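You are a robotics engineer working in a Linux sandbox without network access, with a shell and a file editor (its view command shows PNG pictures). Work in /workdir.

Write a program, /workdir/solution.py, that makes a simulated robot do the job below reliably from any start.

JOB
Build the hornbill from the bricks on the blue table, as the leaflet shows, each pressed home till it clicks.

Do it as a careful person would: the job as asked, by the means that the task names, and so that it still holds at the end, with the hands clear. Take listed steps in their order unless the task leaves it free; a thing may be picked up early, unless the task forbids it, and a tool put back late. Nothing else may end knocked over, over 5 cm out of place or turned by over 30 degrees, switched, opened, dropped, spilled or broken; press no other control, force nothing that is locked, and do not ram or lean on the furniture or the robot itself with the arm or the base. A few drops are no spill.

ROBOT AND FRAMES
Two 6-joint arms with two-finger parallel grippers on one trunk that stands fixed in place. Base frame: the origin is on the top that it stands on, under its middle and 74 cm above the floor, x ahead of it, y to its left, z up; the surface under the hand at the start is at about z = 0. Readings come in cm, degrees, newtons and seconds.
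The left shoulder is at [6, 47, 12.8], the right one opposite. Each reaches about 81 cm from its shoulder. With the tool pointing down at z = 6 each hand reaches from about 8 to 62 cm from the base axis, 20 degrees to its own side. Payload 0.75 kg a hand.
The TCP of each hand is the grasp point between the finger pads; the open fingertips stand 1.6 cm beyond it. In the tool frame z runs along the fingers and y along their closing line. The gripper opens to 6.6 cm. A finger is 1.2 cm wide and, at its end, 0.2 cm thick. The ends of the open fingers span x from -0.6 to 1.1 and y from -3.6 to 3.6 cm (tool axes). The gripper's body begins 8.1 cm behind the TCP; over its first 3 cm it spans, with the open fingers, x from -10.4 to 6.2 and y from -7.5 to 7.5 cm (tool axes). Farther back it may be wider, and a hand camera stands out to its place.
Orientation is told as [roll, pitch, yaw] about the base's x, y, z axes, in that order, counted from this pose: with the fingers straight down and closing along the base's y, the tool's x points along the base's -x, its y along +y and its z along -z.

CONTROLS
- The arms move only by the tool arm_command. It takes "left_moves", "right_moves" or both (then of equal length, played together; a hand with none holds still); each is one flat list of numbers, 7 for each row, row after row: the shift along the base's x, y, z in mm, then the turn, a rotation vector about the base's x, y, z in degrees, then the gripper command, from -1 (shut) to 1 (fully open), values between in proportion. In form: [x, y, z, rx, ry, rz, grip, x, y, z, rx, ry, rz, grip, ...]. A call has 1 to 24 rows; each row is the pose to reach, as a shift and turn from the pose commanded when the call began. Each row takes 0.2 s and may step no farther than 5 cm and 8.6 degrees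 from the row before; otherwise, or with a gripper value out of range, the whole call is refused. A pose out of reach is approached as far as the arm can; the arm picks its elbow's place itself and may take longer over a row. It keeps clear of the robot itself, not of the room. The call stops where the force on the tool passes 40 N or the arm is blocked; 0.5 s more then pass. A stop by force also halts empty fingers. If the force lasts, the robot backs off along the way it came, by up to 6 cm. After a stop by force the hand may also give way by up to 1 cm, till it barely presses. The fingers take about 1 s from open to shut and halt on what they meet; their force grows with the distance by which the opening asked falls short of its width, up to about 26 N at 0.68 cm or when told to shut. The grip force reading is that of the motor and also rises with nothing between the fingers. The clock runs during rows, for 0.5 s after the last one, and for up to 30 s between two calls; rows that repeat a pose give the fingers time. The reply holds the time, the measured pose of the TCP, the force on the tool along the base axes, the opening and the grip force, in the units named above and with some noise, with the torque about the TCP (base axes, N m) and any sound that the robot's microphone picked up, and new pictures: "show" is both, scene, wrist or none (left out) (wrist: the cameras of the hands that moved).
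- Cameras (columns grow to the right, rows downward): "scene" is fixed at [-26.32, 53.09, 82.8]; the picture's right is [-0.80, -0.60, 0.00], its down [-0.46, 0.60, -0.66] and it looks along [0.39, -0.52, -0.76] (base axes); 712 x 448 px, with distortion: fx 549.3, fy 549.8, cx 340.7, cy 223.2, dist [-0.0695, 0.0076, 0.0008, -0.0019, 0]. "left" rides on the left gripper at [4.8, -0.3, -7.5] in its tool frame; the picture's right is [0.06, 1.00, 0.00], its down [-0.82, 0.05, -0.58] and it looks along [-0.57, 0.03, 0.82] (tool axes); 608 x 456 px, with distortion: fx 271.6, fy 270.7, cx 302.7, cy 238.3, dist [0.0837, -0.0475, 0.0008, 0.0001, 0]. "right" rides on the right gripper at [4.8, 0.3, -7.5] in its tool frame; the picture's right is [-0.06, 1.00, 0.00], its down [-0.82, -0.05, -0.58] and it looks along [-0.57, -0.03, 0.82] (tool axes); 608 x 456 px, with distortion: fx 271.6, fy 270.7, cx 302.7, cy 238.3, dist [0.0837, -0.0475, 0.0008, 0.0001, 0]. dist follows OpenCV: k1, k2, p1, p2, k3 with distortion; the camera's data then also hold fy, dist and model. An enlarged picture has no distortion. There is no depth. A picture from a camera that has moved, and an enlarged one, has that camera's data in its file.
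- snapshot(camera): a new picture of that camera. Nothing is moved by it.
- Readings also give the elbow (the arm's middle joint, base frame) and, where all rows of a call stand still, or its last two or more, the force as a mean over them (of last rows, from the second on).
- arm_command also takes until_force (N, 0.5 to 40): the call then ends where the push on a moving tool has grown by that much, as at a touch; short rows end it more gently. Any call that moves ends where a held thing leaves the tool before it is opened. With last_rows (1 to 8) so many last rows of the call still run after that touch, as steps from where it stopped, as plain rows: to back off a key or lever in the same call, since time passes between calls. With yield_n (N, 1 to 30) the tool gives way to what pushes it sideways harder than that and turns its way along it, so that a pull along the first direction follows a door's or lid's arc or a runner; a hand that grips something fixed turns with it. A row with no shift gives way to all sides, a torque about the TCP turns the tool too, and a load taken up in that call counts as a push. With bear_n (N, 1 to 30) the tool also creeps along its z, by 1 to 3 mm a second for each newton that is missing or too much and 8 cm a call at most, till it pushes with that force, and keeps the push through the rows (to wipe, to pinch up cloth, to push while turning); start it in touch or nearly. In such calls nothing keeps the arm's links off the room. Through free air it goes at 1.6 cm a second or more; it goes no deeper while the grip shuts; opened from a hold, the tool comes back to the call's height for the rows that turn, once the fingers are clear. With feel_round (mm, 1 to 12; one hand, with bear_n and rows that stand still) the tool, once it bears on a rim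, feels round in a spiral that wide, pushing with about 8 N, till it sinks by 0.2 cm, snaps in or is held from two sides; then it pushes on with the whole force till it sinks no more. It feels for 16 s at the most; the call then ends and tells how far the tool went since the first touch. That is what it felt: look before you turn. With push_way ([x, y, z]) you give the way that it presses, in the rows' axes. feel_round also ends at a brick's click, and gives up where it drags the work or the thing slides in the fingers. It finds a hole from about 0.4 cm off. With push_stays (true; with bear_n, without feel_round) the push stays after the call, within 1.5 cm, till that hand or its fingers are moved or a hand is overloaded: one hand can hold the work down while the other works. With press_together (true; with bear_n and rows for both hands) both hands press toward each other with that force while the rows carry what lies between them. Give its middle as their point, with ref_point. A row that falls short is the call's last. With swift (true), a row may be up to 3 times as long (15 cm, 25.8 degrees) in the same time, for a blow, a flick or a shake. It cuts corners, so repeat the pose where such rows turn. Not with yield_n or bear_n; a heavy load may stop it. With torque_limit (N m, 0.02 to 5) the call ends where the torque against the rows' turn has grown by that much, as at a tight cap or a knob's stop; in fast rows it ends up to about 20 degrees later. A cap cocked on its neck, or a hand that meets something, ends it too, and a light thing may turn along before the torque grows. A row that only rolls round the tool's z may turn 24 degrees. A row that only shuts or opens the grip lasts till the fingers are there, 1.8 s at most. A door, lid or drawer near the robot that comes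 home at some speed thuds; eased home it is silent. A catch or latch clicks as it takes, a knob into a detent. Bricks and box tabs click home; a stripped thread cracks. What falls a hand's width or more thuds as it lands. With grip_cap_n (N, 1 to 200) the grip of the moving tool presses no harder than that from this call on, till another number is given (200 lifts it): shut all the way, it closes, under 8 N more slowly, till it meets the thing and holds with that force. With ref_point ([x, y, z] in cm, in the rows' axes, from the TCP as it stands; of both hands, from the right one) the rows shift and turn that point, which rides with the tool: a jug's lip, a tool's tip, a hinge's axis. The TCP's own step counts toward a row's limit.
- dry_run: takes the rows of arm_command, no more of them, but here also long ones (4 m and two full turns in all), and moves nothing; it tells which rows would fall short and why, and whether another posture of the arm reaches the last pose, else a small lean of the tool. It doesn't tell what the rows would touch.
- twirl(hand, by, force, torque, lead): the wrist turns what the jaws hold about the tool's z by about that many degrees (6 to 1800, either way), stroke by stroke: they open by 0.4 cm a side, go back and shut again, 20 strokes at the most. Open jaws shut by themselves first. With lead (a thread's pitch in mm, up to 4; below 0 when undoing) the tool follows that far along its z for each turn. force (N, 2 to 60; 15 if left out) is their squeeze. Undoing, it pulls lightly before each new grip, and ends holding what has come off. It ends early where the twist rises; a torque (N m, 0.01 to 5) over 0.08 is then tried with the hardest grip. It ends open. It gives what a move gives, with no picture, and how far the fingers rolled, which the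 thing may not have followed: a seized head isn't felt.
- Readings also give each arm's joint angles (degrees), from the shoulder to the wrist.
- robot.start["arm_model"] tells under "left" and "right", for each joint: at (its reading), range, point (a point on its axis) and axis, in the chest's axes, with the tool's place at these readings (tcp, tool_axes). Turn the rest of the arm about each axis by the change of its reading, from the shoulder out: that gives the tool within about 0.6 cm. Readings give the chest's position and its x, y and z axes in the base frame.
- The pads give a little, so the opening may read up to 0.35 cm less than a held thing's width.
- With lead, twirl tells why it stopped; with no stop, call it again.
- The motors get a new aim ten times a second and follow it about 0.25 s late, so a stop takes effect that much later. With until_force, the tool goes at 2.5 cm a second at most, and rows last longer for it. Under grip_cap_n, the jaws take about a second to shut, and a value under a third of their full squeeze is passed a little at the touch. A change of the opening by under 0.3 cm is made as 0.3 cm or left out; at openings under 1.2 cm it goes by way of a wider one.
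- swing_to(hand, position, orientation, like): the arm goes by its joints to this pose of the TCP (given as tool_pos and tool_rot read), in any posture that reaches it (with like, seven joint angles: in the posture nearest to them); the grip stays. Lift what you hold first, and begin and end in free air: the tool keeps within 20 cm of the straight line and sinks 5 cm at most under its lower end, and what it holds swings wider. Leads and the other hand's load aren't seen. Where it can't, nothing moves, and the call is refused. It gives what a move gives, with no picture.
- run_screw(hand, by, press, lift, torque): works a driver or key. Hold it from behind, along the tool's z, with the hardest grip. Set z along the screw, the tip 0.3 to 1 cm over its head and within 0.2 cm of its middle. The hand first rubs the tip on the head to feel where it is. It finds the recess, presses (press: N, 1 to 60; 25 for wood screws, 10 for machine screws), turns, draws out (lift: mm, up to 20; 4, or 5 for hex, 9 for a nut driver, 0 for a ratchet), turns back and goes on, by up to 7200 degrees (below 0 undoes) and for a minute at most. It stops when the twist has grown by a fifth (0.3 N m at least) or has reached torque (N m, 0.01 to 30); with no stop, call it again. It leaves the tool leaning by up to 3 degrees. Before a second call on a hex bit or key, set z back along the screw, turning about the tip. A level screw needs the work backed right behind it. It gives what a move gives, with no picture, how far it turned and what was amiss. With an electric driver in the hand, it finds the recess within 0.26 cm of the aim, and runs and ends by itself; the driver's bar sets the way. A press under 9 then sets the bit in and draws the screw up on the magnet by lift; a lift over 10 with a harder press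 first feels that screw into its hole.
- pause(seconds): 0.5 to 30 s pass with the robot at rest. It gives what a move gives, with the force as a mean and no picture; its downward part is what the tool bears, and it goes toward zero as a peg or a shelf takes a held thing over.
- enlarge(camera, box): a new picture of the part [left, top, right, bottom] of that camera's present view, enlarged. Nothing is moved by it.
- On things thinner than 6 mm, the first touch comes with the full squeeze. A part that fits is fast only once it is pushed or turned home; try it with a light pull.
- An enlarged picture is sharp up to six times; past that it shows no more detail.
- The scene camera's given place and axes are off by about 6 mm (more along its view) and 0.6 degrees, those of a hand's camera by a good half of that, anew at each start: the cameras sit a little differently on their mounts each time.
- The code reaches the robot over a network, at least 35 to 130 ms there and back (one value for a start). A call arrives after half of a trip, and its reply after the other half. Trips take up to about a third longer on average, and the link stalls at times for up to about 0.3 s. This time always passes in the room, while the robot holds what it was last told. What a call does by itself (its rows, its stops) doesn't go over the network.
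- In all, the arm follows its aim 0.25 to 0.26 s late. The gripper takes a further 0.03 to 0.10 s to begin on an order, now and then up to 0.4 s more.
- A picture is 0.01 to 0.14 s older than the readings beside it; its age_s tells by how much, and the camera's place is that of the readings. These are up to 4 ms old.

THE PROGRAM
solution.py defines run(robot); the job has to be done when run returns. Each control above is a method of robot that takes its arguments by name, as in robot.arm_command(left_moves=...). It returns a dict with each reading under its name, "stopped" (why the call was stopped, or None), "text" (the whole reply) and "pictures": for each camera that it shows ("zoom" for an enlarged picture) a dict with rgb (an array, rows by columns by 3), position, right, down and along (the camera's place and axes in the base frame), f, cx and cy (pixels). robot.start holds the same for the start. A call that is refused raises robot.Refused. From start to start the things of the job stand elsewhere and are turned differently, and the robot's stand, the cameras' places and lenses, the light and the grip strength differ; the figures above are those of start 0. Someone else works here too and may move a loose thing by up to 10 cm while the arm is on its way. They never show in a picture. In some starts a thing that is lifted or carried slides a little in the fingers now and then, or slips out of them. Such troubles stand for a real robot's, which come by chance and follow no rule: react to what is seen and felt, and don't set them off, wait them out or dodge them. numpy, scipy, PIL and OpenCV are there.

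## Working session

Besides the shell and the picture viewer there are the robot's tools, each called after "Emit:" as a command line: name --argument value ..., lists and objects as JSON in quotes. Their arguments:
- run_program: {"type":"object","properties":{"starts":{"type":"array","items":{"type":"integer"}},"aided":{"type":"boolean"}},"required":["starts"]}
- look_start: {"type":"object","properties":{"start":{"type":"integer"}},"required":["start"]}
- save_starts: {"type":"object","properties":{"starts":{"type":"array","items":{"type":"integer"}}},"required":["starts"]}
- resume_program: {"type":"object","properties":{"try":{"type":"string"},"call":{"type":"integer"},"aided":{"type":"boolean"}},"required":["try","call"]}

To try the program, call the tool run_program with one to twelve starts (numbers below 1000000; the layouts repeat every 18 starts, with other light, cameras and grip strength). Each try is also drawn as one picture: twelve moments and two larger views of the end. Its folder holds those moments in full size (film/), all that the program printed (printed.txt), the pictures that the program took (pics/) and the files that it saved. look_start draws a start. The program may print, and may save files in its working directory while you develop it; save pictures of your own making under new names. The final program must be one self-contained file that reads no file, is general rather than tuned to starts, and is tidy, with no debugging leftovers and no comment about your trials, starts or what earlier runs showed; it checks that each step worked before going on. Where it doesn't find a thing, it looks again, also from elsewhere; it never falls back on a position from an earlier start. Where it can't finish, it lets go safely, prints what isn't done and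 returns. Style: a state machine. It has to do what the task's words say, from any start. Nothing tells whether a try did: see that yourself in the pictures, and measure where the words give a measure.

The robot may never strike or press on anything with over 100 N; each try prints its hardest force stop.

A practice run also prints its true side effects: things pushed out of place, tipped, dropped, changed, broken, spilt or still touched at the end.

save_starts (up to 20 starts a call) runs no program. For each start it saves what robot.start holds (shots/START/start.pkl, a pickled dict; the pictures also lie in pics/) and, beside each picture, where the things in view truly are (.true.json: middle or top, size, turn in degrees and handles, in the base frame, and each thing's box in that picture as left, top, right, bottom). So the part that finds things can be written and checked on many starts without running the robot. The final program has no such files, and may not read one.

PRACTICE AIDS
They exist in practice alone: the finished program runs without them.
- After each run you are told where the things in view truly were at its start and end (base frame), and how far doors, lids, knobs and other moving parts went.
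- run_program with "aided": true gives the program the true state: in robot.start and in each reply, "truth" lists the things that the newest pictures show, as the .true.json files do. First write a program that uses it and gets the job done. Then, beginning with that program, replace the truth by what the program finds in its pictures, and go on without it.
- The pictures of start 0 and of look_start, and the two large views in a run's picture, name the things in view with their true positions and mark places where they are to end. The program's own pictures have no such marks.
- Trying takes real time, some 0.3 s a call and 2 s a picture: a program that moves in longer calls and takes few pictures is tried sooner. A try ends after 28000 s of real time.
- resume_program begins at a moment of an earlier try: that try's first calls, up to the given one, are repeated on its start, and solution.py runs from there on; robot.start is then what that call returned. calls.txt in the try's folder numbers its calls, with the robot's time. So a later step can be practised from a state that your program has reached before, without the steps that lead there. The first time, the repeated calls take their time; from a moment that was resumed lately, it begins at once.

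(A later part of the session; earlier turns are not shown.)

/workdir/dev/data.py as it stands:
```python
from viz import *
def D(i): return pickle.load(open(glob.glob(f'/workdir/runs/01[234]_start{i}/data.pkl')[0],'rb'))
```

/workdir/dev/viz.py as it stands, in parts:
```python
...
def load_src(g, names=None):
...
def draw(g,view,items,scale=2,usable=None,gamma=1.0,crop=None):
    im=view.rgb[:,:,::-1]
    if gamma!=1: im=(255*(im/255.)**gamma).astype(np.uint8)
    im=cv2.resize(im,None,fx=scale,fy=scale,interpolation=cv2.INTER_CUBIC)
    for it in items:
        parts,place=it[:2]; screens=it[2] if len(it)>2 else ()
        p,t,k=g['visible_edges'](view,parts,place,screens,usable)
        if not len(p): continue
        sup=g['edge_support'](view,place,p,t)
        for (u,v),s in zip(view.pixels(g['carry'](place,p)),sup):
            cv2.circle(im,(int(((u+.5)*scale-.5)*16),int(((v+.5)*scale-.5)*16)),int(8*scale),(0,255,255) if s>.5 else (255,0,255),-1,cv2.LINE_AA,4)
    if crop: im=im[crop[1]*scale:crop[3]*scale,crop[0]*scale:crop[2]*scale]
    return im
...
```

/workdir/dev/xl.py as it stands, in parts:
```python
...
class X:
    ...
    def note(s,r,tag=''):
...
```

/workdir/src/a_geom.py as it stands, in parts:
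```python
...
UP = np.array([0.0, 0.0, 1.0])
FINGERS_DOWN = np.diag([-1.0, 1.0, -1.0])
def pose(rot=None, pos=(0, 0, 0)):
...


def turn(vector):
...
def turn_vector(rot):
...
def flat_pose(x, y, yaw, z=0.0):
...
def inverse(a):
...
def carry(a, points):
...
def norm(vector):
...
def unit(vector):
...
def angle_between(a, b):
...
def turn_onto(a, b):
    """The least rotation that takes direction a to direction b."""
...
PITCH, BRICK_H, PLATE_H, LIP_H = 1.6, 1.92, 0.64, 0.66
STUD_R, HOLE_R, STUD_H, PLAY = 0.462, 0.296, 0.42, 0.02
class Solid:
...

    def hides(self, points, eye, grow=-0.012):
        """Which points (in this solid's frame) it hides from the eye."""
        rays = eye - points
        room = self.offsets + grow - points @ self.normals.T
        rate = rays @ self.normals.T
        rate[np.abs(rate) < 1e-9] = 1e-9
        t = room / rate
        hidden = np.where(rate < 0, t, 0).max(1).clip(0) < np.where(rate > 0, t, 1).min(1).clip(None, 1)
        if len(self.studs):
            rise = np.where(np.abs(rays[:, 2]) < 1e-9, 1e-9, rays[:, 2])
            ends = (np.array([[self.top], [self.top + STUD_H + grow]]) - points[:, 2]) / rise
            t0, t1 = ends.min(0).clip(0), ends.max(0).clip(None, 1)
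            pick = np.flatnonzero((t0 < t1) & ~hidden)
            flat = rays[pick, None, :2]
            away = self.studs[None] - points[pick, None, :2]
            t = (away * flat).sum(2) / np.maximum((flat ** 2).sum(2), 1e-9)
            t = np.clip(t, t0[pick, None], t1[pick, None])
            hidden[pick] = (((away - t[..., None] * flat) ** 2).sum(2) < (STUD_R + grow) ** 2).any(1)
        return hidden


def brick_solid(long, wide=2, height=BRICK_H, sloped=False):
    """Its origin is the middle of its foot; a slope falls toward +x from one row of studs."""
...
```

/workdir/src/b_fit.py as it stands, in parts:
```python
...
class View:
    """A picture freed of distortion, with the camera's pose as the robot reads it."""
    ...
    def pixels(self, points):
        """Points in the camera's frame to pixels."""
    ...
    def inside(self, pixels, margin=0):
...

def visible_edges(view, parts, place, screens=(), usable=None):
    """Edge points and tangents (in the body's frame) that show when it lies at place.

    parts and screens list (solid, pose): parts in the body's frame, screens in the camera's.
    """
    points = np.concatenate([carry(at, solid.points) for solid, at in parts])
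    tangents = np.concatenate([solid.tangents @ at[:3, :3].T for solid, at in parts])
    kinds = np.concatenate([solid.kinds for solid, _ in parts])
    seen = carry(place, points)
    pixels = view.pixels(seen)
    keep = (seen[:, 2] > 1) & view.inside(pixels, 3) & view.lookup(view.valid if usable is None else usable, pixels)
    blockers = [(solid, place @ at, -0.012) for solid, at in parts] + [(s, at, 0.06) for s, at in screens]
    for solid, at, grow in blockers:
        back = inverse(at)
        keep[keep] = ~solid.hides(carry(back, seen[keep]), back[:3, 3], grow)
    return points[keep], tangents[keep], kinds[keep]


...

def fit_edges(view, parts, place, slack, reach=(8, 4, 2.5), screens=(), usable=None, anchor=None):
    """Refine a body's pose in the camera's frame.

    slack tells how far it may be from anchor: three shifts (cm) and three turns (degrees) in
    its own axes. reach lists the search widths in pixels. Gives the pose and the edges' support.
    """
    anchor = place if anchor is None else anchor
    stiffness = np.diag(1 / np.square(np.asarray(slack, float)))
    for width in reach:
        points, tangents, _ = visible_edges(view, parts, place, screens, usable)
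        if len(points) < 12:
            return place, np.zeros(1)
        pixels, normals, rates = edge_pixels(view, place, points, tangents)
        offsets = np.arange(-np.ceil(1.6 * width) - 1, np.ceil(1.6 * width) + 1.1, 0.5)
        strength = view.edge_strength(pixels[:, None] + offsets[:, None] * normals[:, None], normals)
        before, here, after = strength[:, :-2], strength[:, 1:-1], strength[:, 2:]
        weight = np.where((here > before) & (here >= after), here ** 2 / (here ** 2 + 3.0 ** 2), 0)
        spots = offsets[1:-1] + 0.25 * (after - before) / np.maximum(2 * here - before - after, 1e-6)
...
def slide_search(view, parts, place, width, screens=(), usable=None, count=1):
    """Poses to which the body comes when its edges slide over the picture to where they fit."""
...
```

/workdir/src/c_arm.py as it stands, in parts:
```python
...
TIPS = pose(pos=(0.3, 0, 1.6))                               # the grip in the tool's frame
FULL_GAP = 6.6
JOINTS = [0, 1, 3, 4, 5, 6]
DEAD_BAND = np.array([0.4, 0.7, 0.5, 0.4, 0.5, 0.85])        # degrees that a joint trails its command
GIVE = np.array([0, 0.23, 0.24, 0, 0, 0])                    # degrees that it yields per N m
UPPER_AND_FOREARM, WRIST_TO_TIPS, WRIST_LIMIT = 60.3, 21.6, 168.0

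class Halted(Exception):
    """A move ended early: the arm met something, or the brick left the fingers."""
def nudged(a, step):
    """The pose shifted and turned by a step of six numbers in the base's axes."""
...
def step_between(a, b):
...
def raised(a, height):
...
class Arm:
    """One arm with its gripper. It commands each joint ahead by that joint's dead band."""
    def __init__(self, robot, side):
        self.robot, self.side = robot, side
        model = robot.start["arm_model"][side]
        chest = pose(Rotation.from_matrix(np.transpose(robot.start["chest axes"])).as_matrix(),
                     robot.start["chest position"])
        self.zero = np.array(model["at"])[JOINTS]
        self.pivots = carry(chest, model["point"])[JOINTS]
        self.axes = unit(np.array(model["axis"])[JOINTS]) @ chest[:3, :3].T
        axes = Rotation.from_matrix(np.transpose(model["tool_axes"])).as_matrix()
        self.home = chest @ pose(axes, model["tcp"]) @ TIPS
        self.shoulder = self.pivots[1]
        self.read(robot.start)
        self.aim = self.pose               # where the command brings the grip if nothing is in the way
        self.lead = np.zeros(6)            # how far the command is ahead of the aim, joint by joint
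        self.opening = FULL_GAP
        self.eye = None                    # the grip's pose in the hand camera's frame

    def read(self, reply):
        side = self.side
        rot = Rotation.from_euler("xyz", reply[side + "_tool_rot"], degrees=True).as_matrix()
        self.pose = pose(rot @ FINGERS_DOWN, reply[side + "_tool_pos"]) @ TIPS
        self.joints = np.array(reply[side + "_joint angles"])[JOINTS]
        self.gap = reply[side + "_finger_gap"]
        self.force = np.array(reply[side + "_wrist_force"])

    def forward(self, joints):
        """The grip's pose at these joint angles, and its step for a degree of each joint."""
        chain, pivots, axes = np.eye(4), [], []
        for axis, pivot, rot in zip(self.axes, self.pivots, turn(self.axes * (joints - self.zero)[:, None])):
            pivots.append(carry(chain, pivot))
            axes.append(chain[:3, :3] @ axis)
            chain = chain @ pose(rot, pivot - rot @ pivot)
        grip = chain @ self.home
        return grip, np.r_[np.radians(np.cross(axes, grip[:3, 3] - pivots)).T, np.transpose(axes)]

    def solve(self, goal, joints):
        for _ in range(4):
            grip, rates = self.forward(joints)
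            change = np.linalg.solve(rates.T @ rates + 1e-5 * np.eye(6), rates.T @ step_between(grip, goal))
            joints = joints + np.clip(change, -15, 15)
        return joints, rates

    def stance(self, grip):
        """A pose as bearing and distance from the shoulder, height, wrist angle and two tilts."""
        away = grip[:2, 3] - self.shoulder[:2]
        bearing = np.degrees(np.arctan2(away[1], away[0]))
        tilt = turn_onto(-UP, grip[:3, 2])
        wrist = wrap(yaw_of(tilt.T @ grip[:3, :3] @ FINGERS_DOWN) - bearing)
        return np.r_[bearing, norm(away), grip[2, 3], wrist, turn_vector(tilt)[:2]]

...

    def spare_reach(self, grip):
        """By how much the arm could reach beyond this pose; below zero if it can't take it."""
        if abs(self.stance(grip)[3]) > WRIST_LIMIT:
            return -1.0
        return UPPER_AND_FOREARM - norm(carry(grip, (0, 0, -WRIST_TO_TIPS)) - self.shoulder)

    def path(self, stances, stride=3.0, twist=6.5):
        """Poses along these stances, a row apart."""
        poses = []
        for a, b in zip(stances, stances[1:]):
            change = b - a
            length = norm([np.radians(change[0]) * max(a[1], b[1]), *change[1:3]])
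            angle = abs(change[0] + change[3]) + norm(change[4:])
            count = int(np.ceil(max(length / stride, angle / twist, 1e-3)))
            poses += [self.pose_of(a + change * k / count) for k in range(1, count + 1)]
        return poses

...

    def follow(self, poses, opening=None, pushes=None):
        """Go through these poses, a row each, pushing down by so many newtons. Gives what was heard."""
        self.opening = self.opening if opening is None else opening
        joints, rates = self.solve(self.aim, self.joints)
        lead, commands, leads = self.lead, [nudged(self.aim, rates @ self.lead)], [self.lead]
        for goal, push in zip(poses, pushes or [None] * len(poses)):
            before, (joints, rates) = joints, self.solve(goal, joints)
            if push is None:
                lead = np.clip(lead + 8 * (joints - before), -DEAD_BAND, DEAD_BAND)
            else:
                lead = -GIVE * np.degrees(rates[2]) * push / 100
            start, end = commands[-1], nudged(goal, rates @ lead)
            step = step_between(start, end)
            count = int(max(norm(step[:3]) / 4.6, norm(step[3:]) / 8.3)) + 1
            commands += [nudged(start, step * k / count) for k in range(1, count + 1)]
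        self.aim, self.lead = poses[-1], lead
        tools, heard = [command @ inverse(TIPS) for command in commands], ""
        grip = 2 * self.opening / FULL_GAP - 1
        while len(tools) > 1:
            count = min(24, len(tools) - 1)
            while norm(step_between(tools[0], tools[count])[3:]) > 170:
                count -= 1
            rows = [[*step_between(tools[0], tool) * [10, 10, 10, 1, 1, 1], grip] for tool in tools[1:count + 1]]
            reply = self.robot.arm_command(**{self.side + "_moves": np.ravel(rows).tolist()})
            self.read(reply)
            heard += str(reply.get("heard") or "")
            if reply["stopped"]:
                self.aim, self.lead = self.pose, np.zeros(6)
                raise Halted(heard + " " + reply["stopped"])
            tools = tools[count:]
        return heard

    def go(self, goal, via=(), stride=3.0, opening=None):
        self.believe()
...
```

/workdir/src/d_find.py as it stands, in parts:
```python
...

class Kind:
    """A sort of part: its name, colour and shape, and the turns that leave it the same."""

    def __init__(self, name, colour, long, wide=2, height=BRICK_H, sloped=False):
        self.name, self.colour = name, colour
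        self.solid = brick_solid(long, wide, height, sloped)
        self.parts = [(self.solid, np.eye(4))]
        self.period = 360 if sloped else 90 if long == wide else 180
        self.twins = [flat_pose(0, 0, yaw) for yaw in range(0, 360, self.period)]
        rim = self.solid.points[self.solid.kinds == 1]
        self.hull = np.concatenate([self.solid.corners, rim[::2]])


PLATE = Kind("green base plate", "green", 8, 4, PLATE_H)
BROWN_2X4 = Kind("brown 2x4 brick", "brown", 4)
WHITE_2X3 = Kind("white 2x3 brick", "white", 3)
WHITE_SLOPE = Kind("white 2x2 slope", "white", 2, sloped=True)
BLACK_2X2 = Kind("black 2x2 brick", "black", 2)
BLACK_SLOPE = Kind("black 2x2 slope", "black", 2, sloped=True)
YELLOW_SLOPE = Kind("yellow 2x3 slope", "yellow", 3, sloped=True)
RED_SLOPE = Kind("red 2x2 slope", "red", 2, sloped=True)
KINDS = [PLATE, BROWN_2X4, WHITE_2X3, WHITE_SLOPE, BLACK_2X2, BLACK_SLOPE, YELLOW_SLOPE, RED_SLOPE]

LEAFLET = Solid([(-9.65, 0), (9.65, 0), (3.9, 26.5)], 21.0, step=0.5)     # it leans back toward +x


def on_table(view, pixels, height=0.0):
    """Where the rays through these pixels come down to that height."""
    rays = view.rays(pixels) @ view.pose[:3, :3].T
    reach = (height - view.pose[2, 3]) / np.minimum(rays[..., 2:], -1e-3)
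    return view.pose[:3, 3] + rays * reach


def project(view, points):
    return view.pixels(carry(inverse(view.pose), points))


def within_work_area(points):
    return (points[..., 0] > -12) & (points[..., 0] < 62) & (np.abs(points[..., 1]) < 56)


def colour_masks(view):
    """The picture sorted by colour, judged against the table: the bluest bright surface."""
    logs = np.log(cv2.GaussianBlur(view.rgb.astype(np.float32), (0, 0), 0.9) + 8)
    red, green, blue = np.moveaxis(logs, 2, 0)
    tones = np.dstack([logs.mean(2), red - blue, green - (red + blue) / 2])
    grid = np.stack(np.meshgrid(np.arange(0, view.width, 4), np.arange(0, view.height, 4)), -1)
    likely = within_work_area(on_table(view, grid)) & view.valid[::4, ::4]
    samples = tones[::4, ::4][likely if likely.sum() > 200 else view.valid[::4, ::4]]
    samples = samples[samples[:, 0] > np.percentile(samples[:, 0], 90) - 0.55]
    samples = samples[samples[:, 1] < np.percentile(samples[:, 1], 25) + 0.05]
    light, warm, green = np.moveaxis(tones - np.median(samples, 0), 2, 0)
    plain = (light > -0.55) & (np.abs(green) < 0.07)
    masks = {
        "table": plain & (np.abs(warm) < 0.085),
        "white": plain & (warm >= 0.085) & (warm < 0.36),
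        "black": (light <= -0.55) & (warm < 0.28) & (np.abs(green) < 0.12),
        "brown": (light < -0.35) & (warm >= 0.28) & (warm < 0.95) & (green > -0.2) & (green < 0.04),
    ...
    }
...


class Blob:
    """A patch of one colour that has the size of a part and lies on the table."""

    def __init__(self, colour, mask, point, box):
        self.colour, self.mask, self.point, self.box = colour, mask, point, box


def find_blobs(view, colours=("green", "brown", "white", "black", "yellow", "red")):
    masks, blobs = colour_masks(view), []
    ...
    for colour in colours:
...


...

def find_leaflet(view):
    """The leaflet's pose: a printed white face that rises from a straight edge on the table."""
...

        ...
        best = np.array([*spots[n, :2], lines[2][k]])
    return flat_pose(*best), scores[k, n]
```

```bash
cd /workdir; ls runs/011_start4/pics | head -8; du -sh runs/011_start4 runs; df -h /workdir | tail -1
python - <<'E'
import re
p='/workdir/src/a_geom.py'; s=open(p).read()
s=s.replace('''    def hides(self, points, eye''','''    def distance(self, points):
        """How far points (in this solid's frame) lie outside it and its studs, at the least."""
        studs = STUD_H * (self.normals[:, 2] > 0.99) * (len(self.studs) > 0)
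        return (points @ self.normals.T - self.offsets - studs).max(-1)

    def hides(self, points, eye''')
open(p,'w').write(s)

p='/workdir/src/c_arm.py'; s=open(p).read()
i=s.index('    def read(self'); j=s.index('    def forward')
s=s[:i]+'''    def read(self, reply):
        side = self.side
        rot = Rotation.from_euler("xyz", reply[side + "_tool_rot"], degrees=True).as_matrix()
        self.pose = self.corrected(pose(rot @ FINGERS_DOWN, reply[side + "_tool_pos"]) @ TIPS)
        self.joints = np.array(reply[side + "_joint angles"])[JOINTS]
        self.gap = reply[side + "_finger_gap"]
        self.force = np.array(reply[side + "_wrist_force"])

    def bearing(self, grip):
        return np.degrees(np.arctan2(*(grip[:2, 3] - self.shoulder[:2])[::-1]))

    def corrected(self, grip, way=1):
        """A pose as the motors read it, put right by what the camera has shown (way -1: back)."""
        return nudged(grip, way * np.r_[0, 0, self.rise_error, turn([0, 0, self.bearing(grip)]) @ self.lean_error])

    def level_by(self, place):
        """Correct the readings so that a thing seen at this place stands level on the table."""
        tilt = turn_onto(place[:3, 2], UP)
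        height = (self.pose[:3, 3] + tilt @ (place[:3, 3] - self.pose[:3, 3]))[2]
        self.lean_error = self.lean_error + turn([0, 0, -self.bearing(self.pose)]) @ turn_vector(tilt)
        self.rise_error -= height
        step = np.r_[0, 0, -height, turn_vector(tilt)]
        self.pose, self.aim = nudged(self.pose, step), nudged(self.aim, step)

'''+s[j:]
s=s.replace('''        self.read(robot.start)
''','''        self.lean_error, self.rise_error = np.zeros(3), 0.0
        self.read(robot.start)
''')
s=s.replace('''        self.eye = None                    # the grip's pose in the hand camera's frame
''','')
s=s.replace('''        away = grip[:2, 3] - self.shoulder[:2]
        bearing = np.degrees(np.arctan2(away[1], away[0]))
        tilt = turn_onto(-UP, grip[:3, 2])
''','''        bearing, tilt = self.bearing(grip), turn_onto(-UP, grip[:3, 2])
''').replace("np.r_[bearing, norm(away), grip[2, 3]","np.r_[bearing, norm(grip[:2, 3] - self.shoulder[:2]), grip[2, 3]")
i=s.index('    def spare_reach'); j=s.index('    def path')
s=s[:i]+'''    def spare_reach(self, grips):
        """By how much the arm could reach beyond the farthest of these poses."""
        wrists = grips[:, :3, 3] - WRIST_TO_TIPS * grips[:, :3, 2]
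        return UPPER_AND_FOREARM - np.linalg.norm(wrists - self.shoulder, axis=1).max()

    def can_take(self, grips):
        """Whether the robot's own check lets the arm go to these poses, one after the other."""
        start, rows = self.corrected(self.aim, -1) @ inverse(TIPS), []
        yaw = self.stance(self.aim)[[0, 3]].sum()
        for grip in grips:
            step = step_between(start, self.corrected(grip, -1) @ inverse(TIPS))
            wanted = self.stance(grip)[[0, 3]].sum() - yaw
            ways = [step[3:] + laps * 360 * unit(step[3:]) for laps in (0, -1)]
            rows += [*10 * step[:3], *min(ways, key=lambda way: abs(way[2] - wanted)), 1.0]
        try:
            return "short" not in self.robot.dry_run(**{self.side + "_moves": rows})["text"]
        except self.robot.Refused:
            return False

'''+s[j:]
i=s.index('    def follow'); j=s.index('    def go(')
s=s[:i]+'''    def follow(self, poses, opening=None, pushes=None):
        """Go through these poses, a row each, pushing down by so many newtons. Gives what was heard."""
        self.opening = self.opening if opening is None else opening
        start = self.corrected(self.aim, -1)
        joints, rates = self.solve(start, self.joints)
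        rows = [(nudged(start, rates @ self.lead), self.aim)]
        for aim, push in zip(poses, pushes or [None] * len(poses)):
            goal, before = self.corrected(aim, -1), joints
            joints, rates = self.solve(goal, joints)
            if push is None:
                self.lead = np.clip(self.lead + 8 * (joints - before), -DEAD_BAND, DEAD_BAND)
            else:
                self.lead = -GIVE * np.degrees(rates[2]) * push / 100
            last = rows[-1][0]
            step = step_between(last, nudged(goal, rates @ self.lead))
            count = int(max(norm(step[:3]) / 4.6, norm(step[3:]) / 8.3)) + 1
            rows += [(nudged(last, step * k / count), aim) for k in range(1, count + 1)]
        heard = ""
        while len(rows) > 1:
            tools = [command @ inverse(TIPS) for command, _ in rows[:22]]
            moves = [[*step_between(tools[0], tool) * [10, 10, 10, 1, 1, 1], 2 * self.opening / FULL_GAP - 1]
                     for tool in tools[1:]]
            reply = self.robot.arm_command(**{self.side + "_moves": np.ravel(moves).tolist()})
            self.read(reply)
            rows = rows[len(moves):]
            self.aim, heard = rows[0][1], heard + str(reply.get("heard") or "")
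            miss = step_between(self.aim, self.pose)
            if reply["stopped"] or norm(miss[:3]) > 3.0 or norm(miss[3:]) > 10:
                self.aim, self.lead = self.pose, np.zeros(6)
                raise Halted(f"{heard} {reply['stopped'] or 'the arm fell short'}")
        return heard

'''+s[j:]
s+='''
    def ease(self):
        """Stop pushing: command the grip to where it is."""
        self.follow([self.pose] * 2, pushes=[0, 0])
'''
s=s.replace("UPPER_AND_FOREARM, WRIST_TO_TIPS, WRIST_LIMIT = 60.3, 21.6, 168.0","UPPER_AND_FOREARM, WRIST_TO_TIPS, WRIST_LIMIT = 60.2, 21.6, 168.0")
open(p,'w').write(s)
E
cd dev; python - <<'E'
from data import *
load_src(globals(),'abc')
class R: start=D(0)['start']
a=Arm(R,'right'); print(a.pivots, norm(a.pivots[2]-a.pivots[1]),norm(a.pivots[4]-a.pivots[2]),norm(a.home[:3,3]-a.pivots[4]), step_between(a.forward(a.joints)[0],a.pose))
a=Arm(R,'left'); print(step_between(a.forward(a.joints)[0],a.pose)); print(R.start['pictures']['left'].keys())
E
```

```text
000_left.json
000_left.png
000_right.json
000_right.png
000_scene.json
000_scene.png
002_zoom.json
002_zoom.png
39M	runs/011_start4
522M	runs
/dev/vda        252G  2.0G   80G   3% /
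[[  6.   -47.01   7.98]
 [  6.   -47.01  12.78]
 [ 18.26 -29.27  34.48]
 [ 29.41 -13.16  38.47]
 [ 34.99  -5.1   40.47]
 [ 34.82  -5.32  30.  ]] 30.59256772485761 30.0018482763979 21.57905627983558 [-0.02  0.05  0.02  0.07  0.01  0.04]
[-0.   -0.04  0.   -0.08  0.04 -0.05]
dict_keys(['position', 'right', 'down', 'along', 'f', 'cx', 'cy', 'fy', 'dist', 'model', 'age_s', 'rgb'])
```

```bash
cd /workdir; python - <<'E'
p='/workdir/src/d_find.py'; s=open(p).read()
i=s.index('class Kind:'); j=s.index('LEAFLET =')
s=s[:i]+'''class Kind:
    """A sort of part: its name, colour and shape, and the turns that leave it the same."""

    def __init__(self, name, colour, long, wide=2, height=BRICK_H, sloped=False, grip=0.0):
        self.name, self.colour, self.long, self.sloped = name, colour, long, sloped
        self.grip = grip                   # where along it the fingers hold it
        self.solid = brick_solid(long, wide, height, sloped)
        self.parts = [(self.solid, np.eye(4))]
        self.period = 360 if sloped else 90 if long == wide else 180
        self.hull = np.concatenate([self.solid.corners, self.solid.points[self.solid.kinds == 1][::2]])
        self.covers = []                   # the hulls of the bricks that are built onto it
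        self.radius = norm(self.solid.half)

    def twins(self):
        return [flat_pose(0, 0, yaw) for yaw in range(0, 360, self.period)]


BROWN_2X4 = Kind("brown 2x4 brick", "brown", 4)
WHITE_2X3 = Kind("white 2x3 brick", "white", 3)
WHITE_SLOPE = Kind("white 2x2 slope", "white", 2, sloped=True, grip=-0.15)
BLACK_2X2 = Kind("black 2x2 brick", "black", 2)
BLACK_SLOPE = Kind("black 2x2 slope", "black", 2, sloped=True, grip=-0.15)
YELLOW_SLOPE = Kind("yellow 2x3 slope", "yellow", 3, sloped=True, grip=-1.15)
RED_SLOPE = Kind("red 2x2 slope", "red", 2, sloped=True, grip=-0.15)
BRICKS = [BROWN_2X4, WHITE_2X3, WHITE_SLOPE, BLACK_2X2, BLACK_SLOPE, YELLOW_SLOPE, RED_SLOPE]


class Step:
    """A step of the leaflet: a brick on the plate's middle rows, from a column (0 at the tail) on."""

    def __init__(self, kind, column, layer, yaw=0, beside=False):
        self.kind, self.beside = kind, beside       # beside: its high end comes to lie against a brick
        self.seat = flat_pose((column + kind.long / 2 - 4) * PITCH, 0, yaw, PLATE_H + layer * BRICK_H)


STEPS = [Step(BROWN_2X4, 2, 0), Step(WHITE_SLOPE, 0, 0, 180, beside=True),
         Step(WHITE_2X3, 3, 1), Step(BLACK_SLOPE, 1, 1, 180, beside=True),
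         Step(BLACK_2X2, 4, 2), Step(BLACK_SLOPE, 2, 2, 180, beside=True),
         Step(BLACK_2X2, 3, 3), Step(YELLOW_SLOPE, 5, 3, beside=True),
         Step(RED_SLOPE, 4, 4, 180)]


def model_after(count):
    """The base plate with so many steps built on it."""
    kind = Kind("green base plate", "green", 8, 4, PLATE_H)
    kind.parts += [(step.kind.solid, step.seat) for step in STEPS[:count]]
    kind.covers = [carry(step.seat, step.kind.hull) for step in STEPS[:count]]
    kind.period = 180 if count < 2 else 360
    return kind


MODELS = [model_after(count) for count in range(len(STEPS) + 1)]
'''+s[j:]
i=s.index('def find_blobs'); j=s.index('def find_leaflet')
s=s[:i]+'''def find_blobs(view, colours):
    masks, blobs = colour_masks(view), []
    scale = view.f[0] / norm(on_table(view, np.array([view.width, view.height]) / 2) - view.pose[:3, 3])
    brush = cv2.getStructuringElement(cv2.MORPH_ELLIPSE, (2 * max(1, int(0.12 * scale)) + 1,) * 2)
    for colour in colours:
        mask = cv2.medianBlur(masks[colour].astype(np.uint8), 3)
        mask = cv2.morphologyEx(cv2.morphologyEx(mask, cv2.MORPH_CLOSE, brush), cv2.MORPH_OPEN, brush)
        joined = mask
        if colour == "green":              # the bricks on the plate cut its green in two
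            gap = np.ones((int(5 * scale) + 1,) * 2, np.uint8)
            joined = cv2.morphologyEx(mask, cv2.MORPH_CLOSE, gap, borderValue=0) | mask
        for outline in cv2.findContours(joined, cv2.RETR_EXTERNAL, cv2.CHAIN_APPROX_NONE)[0]:
            left, top, width, height = cv2.boundingRect(outline)
            point = on_table(view, (left + width / 2, top + height / 2), 1.0)
            per_cm = view.f[0] / norm(point - view.pose[:3, 3])
            area, length = cv2.contourArea(outline) / per_cm ** 2, max(width, height) / per_cm
            least, most, longest = (10, 170, 21) if colour == "green" else (2.5, 55, 12)
            if not (least < area < most and length < longest and within_work_area(point)):
                continue
            shape = cv2.drawContours(np.zeros_like(mask), [outline], -1, 1, -1)
            away = cv2.distanceTransform(1 - shape, cv2.DIST_L2, 3) / per_cm
            ring = (away > 0.5) & (away < 1.3) & view.valid & ~masks["black"]
            if ring.any() and masks["table"][ring].mean() > 0.45:
                whole = view.inside(np.array([(left, top), (left + width, top + height)]), 2).all()
                blobs.append(Blob(colour, (shape & mask if colour == "green" else shape) > 0, point, whole))
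    return blobs


def outline_mask(view, hulls, place):
    """The pixels that these convex hulls cover when their body lies at place in the camera's frame."""
    mask = np.zeros((view.height, view.width), np.uint8)
    for hull in hulls:
        corners = np.rint(view.pixels(carry(place, hull))).clip(-5e3, 5e3).astype(np.int32)
        cv2.fillConvexPoly(mask, cv2.convexHull(corners), 1)
    return mask > 0


def colour_shape(view, kind, place):
    return outline_mask(view, [kind.hull], place) & ~outline_mask(view, kind.covers, place) & view.valid


def overlap(a, b):
    return np.count_nonzero(a & b) / max(np.count_nonzero(a | b), 1)


def middle_of(mask):
    moments = cv2.moments(mask.view(np.uint8), True)
    return np.array([moments["m10"], moments["m01"]]) / max(moments["m00"], 1)


def guesses_for(view, blob, kind):
    """The yaws, as poses in the camera's frame, at which this kind covers the blob best."""
    to_camera, ring = inverse(view.pose), []
    middle, spot = on_table(view, middle_of(blob.mask), 1.0), blob.point
    for yaw in range(0, kind.period, 10):
        for _ in range(2):
            shape = colour_shape(view, kind, to_camera @ flat_pose(*spot[:2], yaw))
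            spot = spot + middle - on_table(view, middle_of(shape), 1.0) if shape.any() else blob.point
        place = to_camera @ flat_pose(*spot[:2], yaw)
        ring.append((overlap(blob.mask, colour_shape(view, kind, place)), kind, place))
    return [guess for k, guess in enumerate(ring) if guess[0] >= max(ring[k - 1][0], ring[(k + 1) % len(ring)][0])]


def identify(view, blob, kinds):
    """How well a blob is explained, by which kind, and at what pose in the camera's frame."""
    guesses = sorted((guess for kind in kinds for guess in guesses_for(view, blob, kind)), key=lambda g: -g[0])
    results = []
    for _, kind, place in guesses[:7]:
        reach = np.geomspace(max(3.0, 0.35 * view.f[0] / place[2, 3]), 2.0, 6)
        place, support = fit_edges(view, kind.parts, place, (1.5, 1.5, 1.5, 3, 3, 10), reach)
        results.append((support.mean() * overlap(blob.mask, colour_shape(view, kind, place)) ** 0.5, kind, place))
    return max(results, key=lambda result: result[0])


def track(view, parts, place, width, slack=(1, 1, 1, 4, 4, 5), screens=()):
    """The support and pose (in the camera's frame) of a body that lies within width (cm) of place."""
    reach, results = (12, 8, 6, 4, 2.5, 2), []
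    slid = slide_search(view, parts, place, width * view.f[0] / place[2, 3], screens, count=3)
    for start in [place] + [start for _, start in slid]:
        found, support = fit_edges(view, parts, start, slack, reach, screens)
        results.append((support.mean() - 0.04 * norm(found[:3, 3] - place[:3, 3]), support.mean(), found))
    return max(results, key=lambda result: result[0])[1:]


'''+s[j:]
s=s.replace('''    def __init__(self, colour, mask, point, box):
        self.colour, self.mask, self.point, self.box = colour, mask, point, box''','''    def __init__(self, colour, mask, point, whole):
        self.colour, self.mask, self.point, self.whole = colour, mask, point, whole''')
s=s.replace('''    return flat_pose(*best), scores[k, n]
''','''    place = fit_edges(view, [(LEAFLET, np.eye(4))], inverse(view.pose) @ flat_pose(*best),
                      (1.5, 2.5, 0.01, 0.01, 0.01, 3), (6, 4, 3, 2))[0]
    return scores[k, n], view.pose @ place


class FingerEdges:
    """The edges of the two fingers in the grip's frame, in the form of a solid that hides nothing."""

    LINES = np.array([[(0.53, 0, 0), (-0.53, 0, 0)], [(-0.53, 0, 0), (-2.49, 0.57, -5.42)],
                      [(0.53, 0.02, 0), (1.15, 2.64, -4.42)]])
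    OUTLINE = np.array([(-0.53, -0.08, 0), (0.61, -0.08, 0), (1.06, 1.9, -3.2), (1.0, 14, -3.3),
                        (-4, 14, -7.5), (-3.3, 0.62, -7.5)])

    def __init__(self, gap):
        points, tangents = [], []
        for side in (-1, 1):
            for (a, b), count in zip((self.LINES + (0, gap / 2, 0)) * (1, side, 1), (14, 30, 30)):
                points.append(a + np.outer(np.linspace(0.08, 0.9, count), b - a))
                tangents.append(np.tile(unit(b - a), (count, 1)))
        self.points, self.tangents = np.concatenate(points), np.concatenate(tangents)
        self.kinds = np.zeros(len(self.points), int)

    def hides(self, points, eye, grow):
        return np.zeros(len(points), bool)


class Camera:
    """The scene camera, or the camera on an arm's hand."""

    FINGERS_BOX, WORK_BOX = (152, 100, 456, 328), (152, 20, 456, 248)

    def __init__(self, robot, name, arm=None):
        self.robot, self.name, self.arm = robot, name, arm
        self.first = View(robot.start["pictures"][name])
        self.bend = robot.start["pictures"][name].get("dist", [0.0])[0]
        self.mount = inverse(self.first.pose) @ arm.pose if arm else None     # the grip in its frame

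    def pose(self):
        return self.arm.pose @ inverse(self.mount) if self.arm else self.first.pose

    def picture(self, box=None):
        if box is None:
            view = View(self.robot.snapshot(camera=self.name)["pictures"][self.name])
        else:
            view = View(self.robot.enlarge(camera=self.name, box=[int(edge) for edge in box])["pictures"]["zoom"])
        view.pose = self.pose()
        return view

    def look(self, box=None):
        """A new picture, with the fingers masked."""
        view = self.picture(box)
        if self.arm:
            fingers = np.zeros(view.valid.shape, np.uint8)
            for side in (-1, 1):
                outline = (FingerEdges.OUTLINE + (0, self.arm.gap / 2, 0)) * (1, side, 1)
                cv2.fillPoly(fingers, [np.rint(view.pixels(carry(self.mount, outline))).astype(np.int32)], 1)
            view.valid &= fingers == 0
        return view

    def box_round(self, point, radius):
        """The part of the picture that shows this point with so many centimetres round it."""
        seen, size = carry(inverse(self.pose()), point), np.array([self.first.width, self.first.height])
        flat = seen[:2] / max(seen[2], 1.0)
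        middle = flat * (1 + self.bend * min(flat @ flat, 1.0)) * self.first.f + self.first.c
        half = size / 2 * np.clip(2 * radius * self.first.f[1] / max(seen[2], 1.0) / size[1], 1 / 6.5, 0.99)
        middle = np.clip(middle, half, size - half)
        return (*(middle - half), *(middle + half))

    def calibrate(self):
        """Find the fingertips in the picture, which tells how the camera sits on the hand."""
        view, parts, results = self.picture(self.FINGERS_BOX), [(FingerEdges(self.arm.gap), np.eye(4))], []
        for depth in (0, -0.5, 0.5, -1, 1):
            for _, start in slide_search(view, parts, self.mount @ pose(pos=(0, 0, depth)), 50, count=2):
                results.append(fit_edges(view, parts, start, (0.5, 0.5, 0.7, 0.2, 0.2, 0.2), (12, 8, 5, 3, 2)))
        mount, support = max(results, key=lambda result: result[1].mean())
        note("cal", self.name, support.mean(), (inverse(self.mount) @ mount)[:3, 3])  # dev
        if support.mean() > 0.75:
            self.mount = mount
        return support.mean() > 0.75
''')
open(p,'w').write(s)
p='/workdir/src/b_fit.py'; s=open(p).read()
s=s.replace(", screens=(), usable=None, anchor=None)",", screens=())").replace(", screens=(), usable=None",", screens=()").replace(", screens, usable)",", screens)").replace("view.valid if usable is None else usable","view.valid")
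s=s.replace("    anchor = place if anchor is None else anchor\n","    anchor = place\n").replace("slack tells how far it may be from anchor","slack tells how far it may be from place")
open(p,'w').write(s)
p='/workdir/dev/viz.py'; s=open(p).read()
s=s.replace("screens,usable)","screens)")
open(p,'w').write(s)
E
cat > src/e_plan.py <<'E'


# ----------------------------------------------------------------------------
# What stands where, and what room the hands have
# ----------------------------------------------------------------------------

GRIP_HEIGHT = 0.75        # of the fingertips over a brick's foot
CARRY_HEIGHT = 5.5        # of the fingertips over the table
LOOK_BACK, AIM_BACK = 8.0, 3.4            # the hand's distances from a brick for its first and second look
HOVER = 4.0               # of a brick over its seat


class Thing:
    """A part on the table. seen_by is the arm that measured it from near by, if one has."""

    def __init__(self, kind, place, seen_by=None):
        self.kind, self.place, self.seen_by = kind, place, seen_by

    def distance_to(self, point):
        return norm(carry(self.place, self.kind.solid.middle)[:2] - point[:2])


class Post:
    """An upright cylinder, for the parts of the robot that stand on the table."""

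    def __init__(self, radius, top):
        self.radius, self.top = radius, top

    def distance(self, points):
        return np.maximum(np.hypot(points[..., 0], points[..., 1]) - self.radius, points[..., 2] - self.top)


def lattice(xs, ys, heights):
    return np.array([(x, y, -height) for x in xs for y in ys for height in heights], float)


def hand_points(gap):
    """Points all over the hand, in the grip's frame."""
    fingers = [lattice(np.linspace(-0.53 - 0.36 * h, 0.53 + 0.14 * h, 3), gap / 2 + np.array([0, 0.2 + 0.55 * h]), [h])
               for h in (0, 0.8, 1.6, 2.4, 3.4, 4.4)]
    fingers.append(lattice((-3.0, -0.7, 1.6), gap / 2 + np.array([0.6, 2.2, 3.8]), (5.5, 7, 8.5)))
    fingers = np.concatenate(fingers)
    return np.concatenate([fingers, fingers * (1, -1, 1),
                           lattice((3.5, 6.0), (-1.5, 1.5), (7.8, 11)),                     # camera
                           lattice((-4, -0.5, 3), np.linspace(-7.6, 7.6, 7), (9.7, 13)),    # rail
                           lattice((-11, -7.5), (-3, 3), (11, 15, 19)),                     # bracket
                           lattice((-4, 4), (-4, 4), (16, 20, 25))])                        # wrist


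def opening_for(kind, grip_on_brick):
    """The gap between the fingers with which they go down round a brick."""
    return min(FULL_GAP, np.ptp(kind.solid.corners @ grip_on_brick[:3, 1]) + 2.0)


def backed(grip, distance):
    return grip @ pose(pos=(0, 0, -distance))


def grips_on(kind):
    """The ways to take a brick, as (awkwardness, pose of the grip in the brick's frame)."""
    for yaw in (0, 180) if kind.long > 3 else (0, 90, 180, 270):
        endwise = yaw % 180 == 90 and kind.period != 90
        spot = (0, 0, 0.3 if kind.sloped else GRIP_HEIGHT) if endwise else (kind.grip, 0, GRIP_HEIGHT)
        for pitch in (0, -15, 15, -28, 28):
            for roll in (0,) if endwise else (0, -14, 14):
                rot = turn([0, 0, yaw]) @ FINGERS_DOWN @ turn([0, pitch, 0]) @ turn([roll, 0, 0])
                awkward = 0.04 * abs(pitch) + 0.15 * abs(roll) + endwise * (4.0 if kind.sloped else 1.0)
                yield awkward, pose(rot, spot + 0.15 * UP * bool(roll))


def holds_for(step, hold):
    """A held brick's poses in the grip's frame, one for each way round that it can go onto its seat."""
    for twin in step.kind.twins():
        grip = inverse(hold @ twin)
        along, height = grip[0, 3] - step.kind.grip, grip[2, 3]
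        least, most = (-0.3, 0.4 if step.kind.long == 3 else 0.55) if step.beside else (-0.6, 0.6)
        square = abs(grip[1, 1]) > 0.99 and angle_between(grip[:3, 2], -UP) < 10
        if square and least < along < most and 0.35 < height < 1.3:
            yield hold @ twin


class Table:
    """What is known of the things on the table."""

    def __init__(self, arms):
        self.arms = arms
        self.bricks, self.model, self.leaflet = [], None, None
        self.built = 0
        self.posts = [(Post(4.5, 13), np.eye(4), 0.0), (Post(2.5, 99), np.eye(4), 0.0)]
        self.posts += [(Post(radius, top), flat_pose(*arm.shoulder[:2], 0), 0.0)
                       for arm in arms for radius, top in ((8.3, 13), (10.0, 0.5))]

    def obstacles(self, without=None, built=None):
        """Each as (shape, pose, margin). built below zero leaves the model out."""
        built = self.built if built is None else built
        found = self.posts + [(brick.kind.solid, brick.place, 0.25) for brick in self.bricks if brick is not without]
        if self.leaflet is not None:
            found.append((LEAFLET, self.leaflet, 1.0))
        if self.model and built >= 0:
            found += [(solid, self.model.place @ seat, 0.4) for solid, seat in MODELS[built].parts]
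        return found

    @staticmethod
    def room(grips, points, obstacles):
        """For each pose of the grip, the least room that these points of the hand have."""
        spots = points @ grips[:, :3, :3].transpose(0, 2, 1) + grips[:, None, :3, 3]
        room = np.full(len(grips), 9.0)
        for shape, place, margin in obstacles:
            near = np.linalg.norm(grips[:, :2, 3] - place[:2, 3], axis=1) < (45 if shape is LEAFLET else 28)
            if near.any():
                room[near] = np.minimum(room[near], shape.distance(carry(inverse(place), spots[near])).min(1) - margin)
        return room

    def strain(self, arm, grips, gap, obstacles):
        """How tight these poses are for the arm: 0 if they are easy, infinite if it can't take them."""
        grips = np.array(grips)
        spare, wrist = arm.spare_reach(grips), abs(arm.stance(grips[0])[3])
        if spare < 0 or wrist > WRIST_LIMIT:
            return np.inf
        room = self.room(grips, hand_points(gap), obstacles).min()
        if room < -1.0:
            return np.inf
        return 0.6 * max(0, 2 - room) + 5 * max(0, 0.2 - room) + 0.15 * max(0, 5 - spare) + 0.04 * max(0, wrist - 145)

    def seating(self, arm, step, hold):
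        """The strain of putting a held brick onto its seat, and the hold that does it best."""
        options = [(np.inf, None)]
        for twin in holds_for(step, hold):
            grip = self.model.place @ step.seat @ inverse(twin)
            grips = [raised(grip, height) for height in (0, 2, HOVER)]
            options.append((self.strain(arm, grips, 4.4, self.obstacles(built=-1)), twin))
        return min(options, key=lambda option: option[0])

    def pickings(self, brick, step=None, built=None, plain=False):
        """The ways to pick a brick up, as (cost, arm, grip); dearer if it can't go on to the step's seat."""
        obstacles, options = self.obstacles(brick, built), []
        for arm in self.arms:
            if brick.distance_to(arm.shoulder) > 70:
                continue
            for awkward, on_brick in grips_on(brick.kind):
                if plain and awkward > 0:
                    continue
                grip = brick.place @ on_brick
                grips = [backed(grip, distance) for distance in (0, 2, 4, 6, LOOK_BACK)]
                cost = awkward + self.strain(arm, grips, opening_for(brick.kind, on_brick), obstacles)
                if step and cost < np.inf:
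                    cost += min(self.seating(arm, step, inverse(on_brick))[0], 5.0)
                if cost < np.inf:
                    options.append((cost, arm, grip))
        return sorted(options, key=lambda option: option[0])

    def resting_place(self, arm, kind, hold, taboo):
        """Where this arm can put a held brick down so that it can be taken from there to its seat."""
        step = next(step for step in STEPS[self.built:] if step.kind is kind)
        taker = min(self.arms, key=lambda other: self.model.distance_to(other.shoulder))
        spots = np.array([(x, y, 0) for x in np.arange(8, 52, 1.5) for y in np.arange(-42, 42.1, 1.5)])

        def beyond(point, distance):
            return np.linalg.norm(spots[:, :2] - point[:2], axis=1) - distance

        limits = [np.full(len(spots), 3.0), beyond(np.zeros(2), 14), beyond(self.model.place[:, 3], 11.5)]
        limits += [beyond(brick.place[:, 3], 0.5 + kind.radius + brick.kind.radius) for brick in self.bricks]
        limits += [beyond(point, 4) for point in taboo]
        limits += [-beyond(other.shoulder, 57) for other in (arm, taker)]
        limits += [beyond(other.shoulder, 21) for other in self.arms]
        if self.leaflet is not None:
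            limits.append(LEAFLET.distance(carry(inverse(self.leaflet), spots)) - 7)
        merit = np.min(limits, 0) - 0.02 * beyond(arm.pose[:, 3], 0) - 0.02 * beyond(self.model.place[:, 3], 0)
        obstacles, options = self.obstacles(), [(np.inf, None)]
        for _ in range(8):
            spot = spots[np.argmax(merit)]
            merit[beyond(spot, 2.5) < 0] = -np.inf
            for yaw in range(0, 360, 20):
                brick = Thing(kind, flat_pose(*spot[:2], yaw))
                grip = brick.place @ inverse(hold)
                cost = self.strain(arm, [backed(grip, distance) for distance in (0, 2, 4, 6)],
                                   opening_for(kind, inverse(hold)), obstacles)
                cost += 0.002 * abs(arm.stance(grip)[3] - arm.stance(arm.pose)[3])
                cost += 3 * max(0, 0.5 - self.room(brick.place[None], kind.solid.points[::3], obstacles)[0])
                if cost < options[0][0]:
                    onward = self.pickings(brick, step, max(self.built, STEPS.index(step, self.built)), plain=True)
                    options.append((cost + onward[0][0] if onward else np.inf, brick.place))
                    options.sort(key=lambda option: option[0])
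            if options[0][0] < 1.5:
                break
        note("spot cost", options[0][0])  # dev
        return options[0][1]

    def way(self, arm, goal, load=()):
        """Stances by which the arm gets to the goal with room to spare, with these points as its load."""
        a, b = arm.stance(arm.pose), arm.stance(goal)
        points, obstacles = np.concatenate([hand_points(arm.opening), np.reshape(load, (-1, 3))]), self.obstacles()

        def moved(stance, height, least=0, most=99):
            return np.r_[stance[0], np.clip(stance[1], least, most), max(stance[2], height), stance[3:]]

        ways = [[]] if norm(goal[:3, 3] - arm.pose[:3, 3]) < 12 else []
        for height, radius in sorted(((h, r) for h in (CARRY_HEIGHT, 9, 13, 18, 24, 30) for r in (99, 44, 36, 28, 21)),
                                     key=lambda hr: 1.5 * hr[0] + max(0, a[1] - hr[1]) + max(0, b[1] - hr[1])):
            ways.append([moved(a, min(height, 13)), moved(a, height, 21, radius),
                         moved(b, height, 21, radius), moved(b, min(height, 13))])
        tight = []
        for via in ways:
            grips = np.array([arm.pose] + arm.path([a, *via, b], 1.5, 10))
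            if arm.spare_reach(grips[1:]) < min(0, arm.spare_reach(grips[[0, -1]])) - 0.1:
                continue
            room, wanted = self.room(grips, points, obstacles), np.full(len(grips), 1.8)
            for end in (0, -1):
                wanted = np.minimum(wanted, room[end] + 0.3 * np.linalg.norm(grips[:, :3, 3] - grips[end, :3, 3], axis=1))
            lack, checks = (wanted - room).max(), grips[::-(len(grips) // 20 + 1)][::-1]
            if lack < 0.2 and arm.can_take(checks):
                return via
            if lack >= 0.2 and room.min() > min(0, room[0], room[-1]) - 0.5:
                tight.append((lack, via, checks))
        for _, via, checks in sorted(tight, key=lambda option: option[0])[:6]:
            if arm.can_take(checks):
                return via
        raise Halted("there is no clear way")
E
```

```text
(no output)
```

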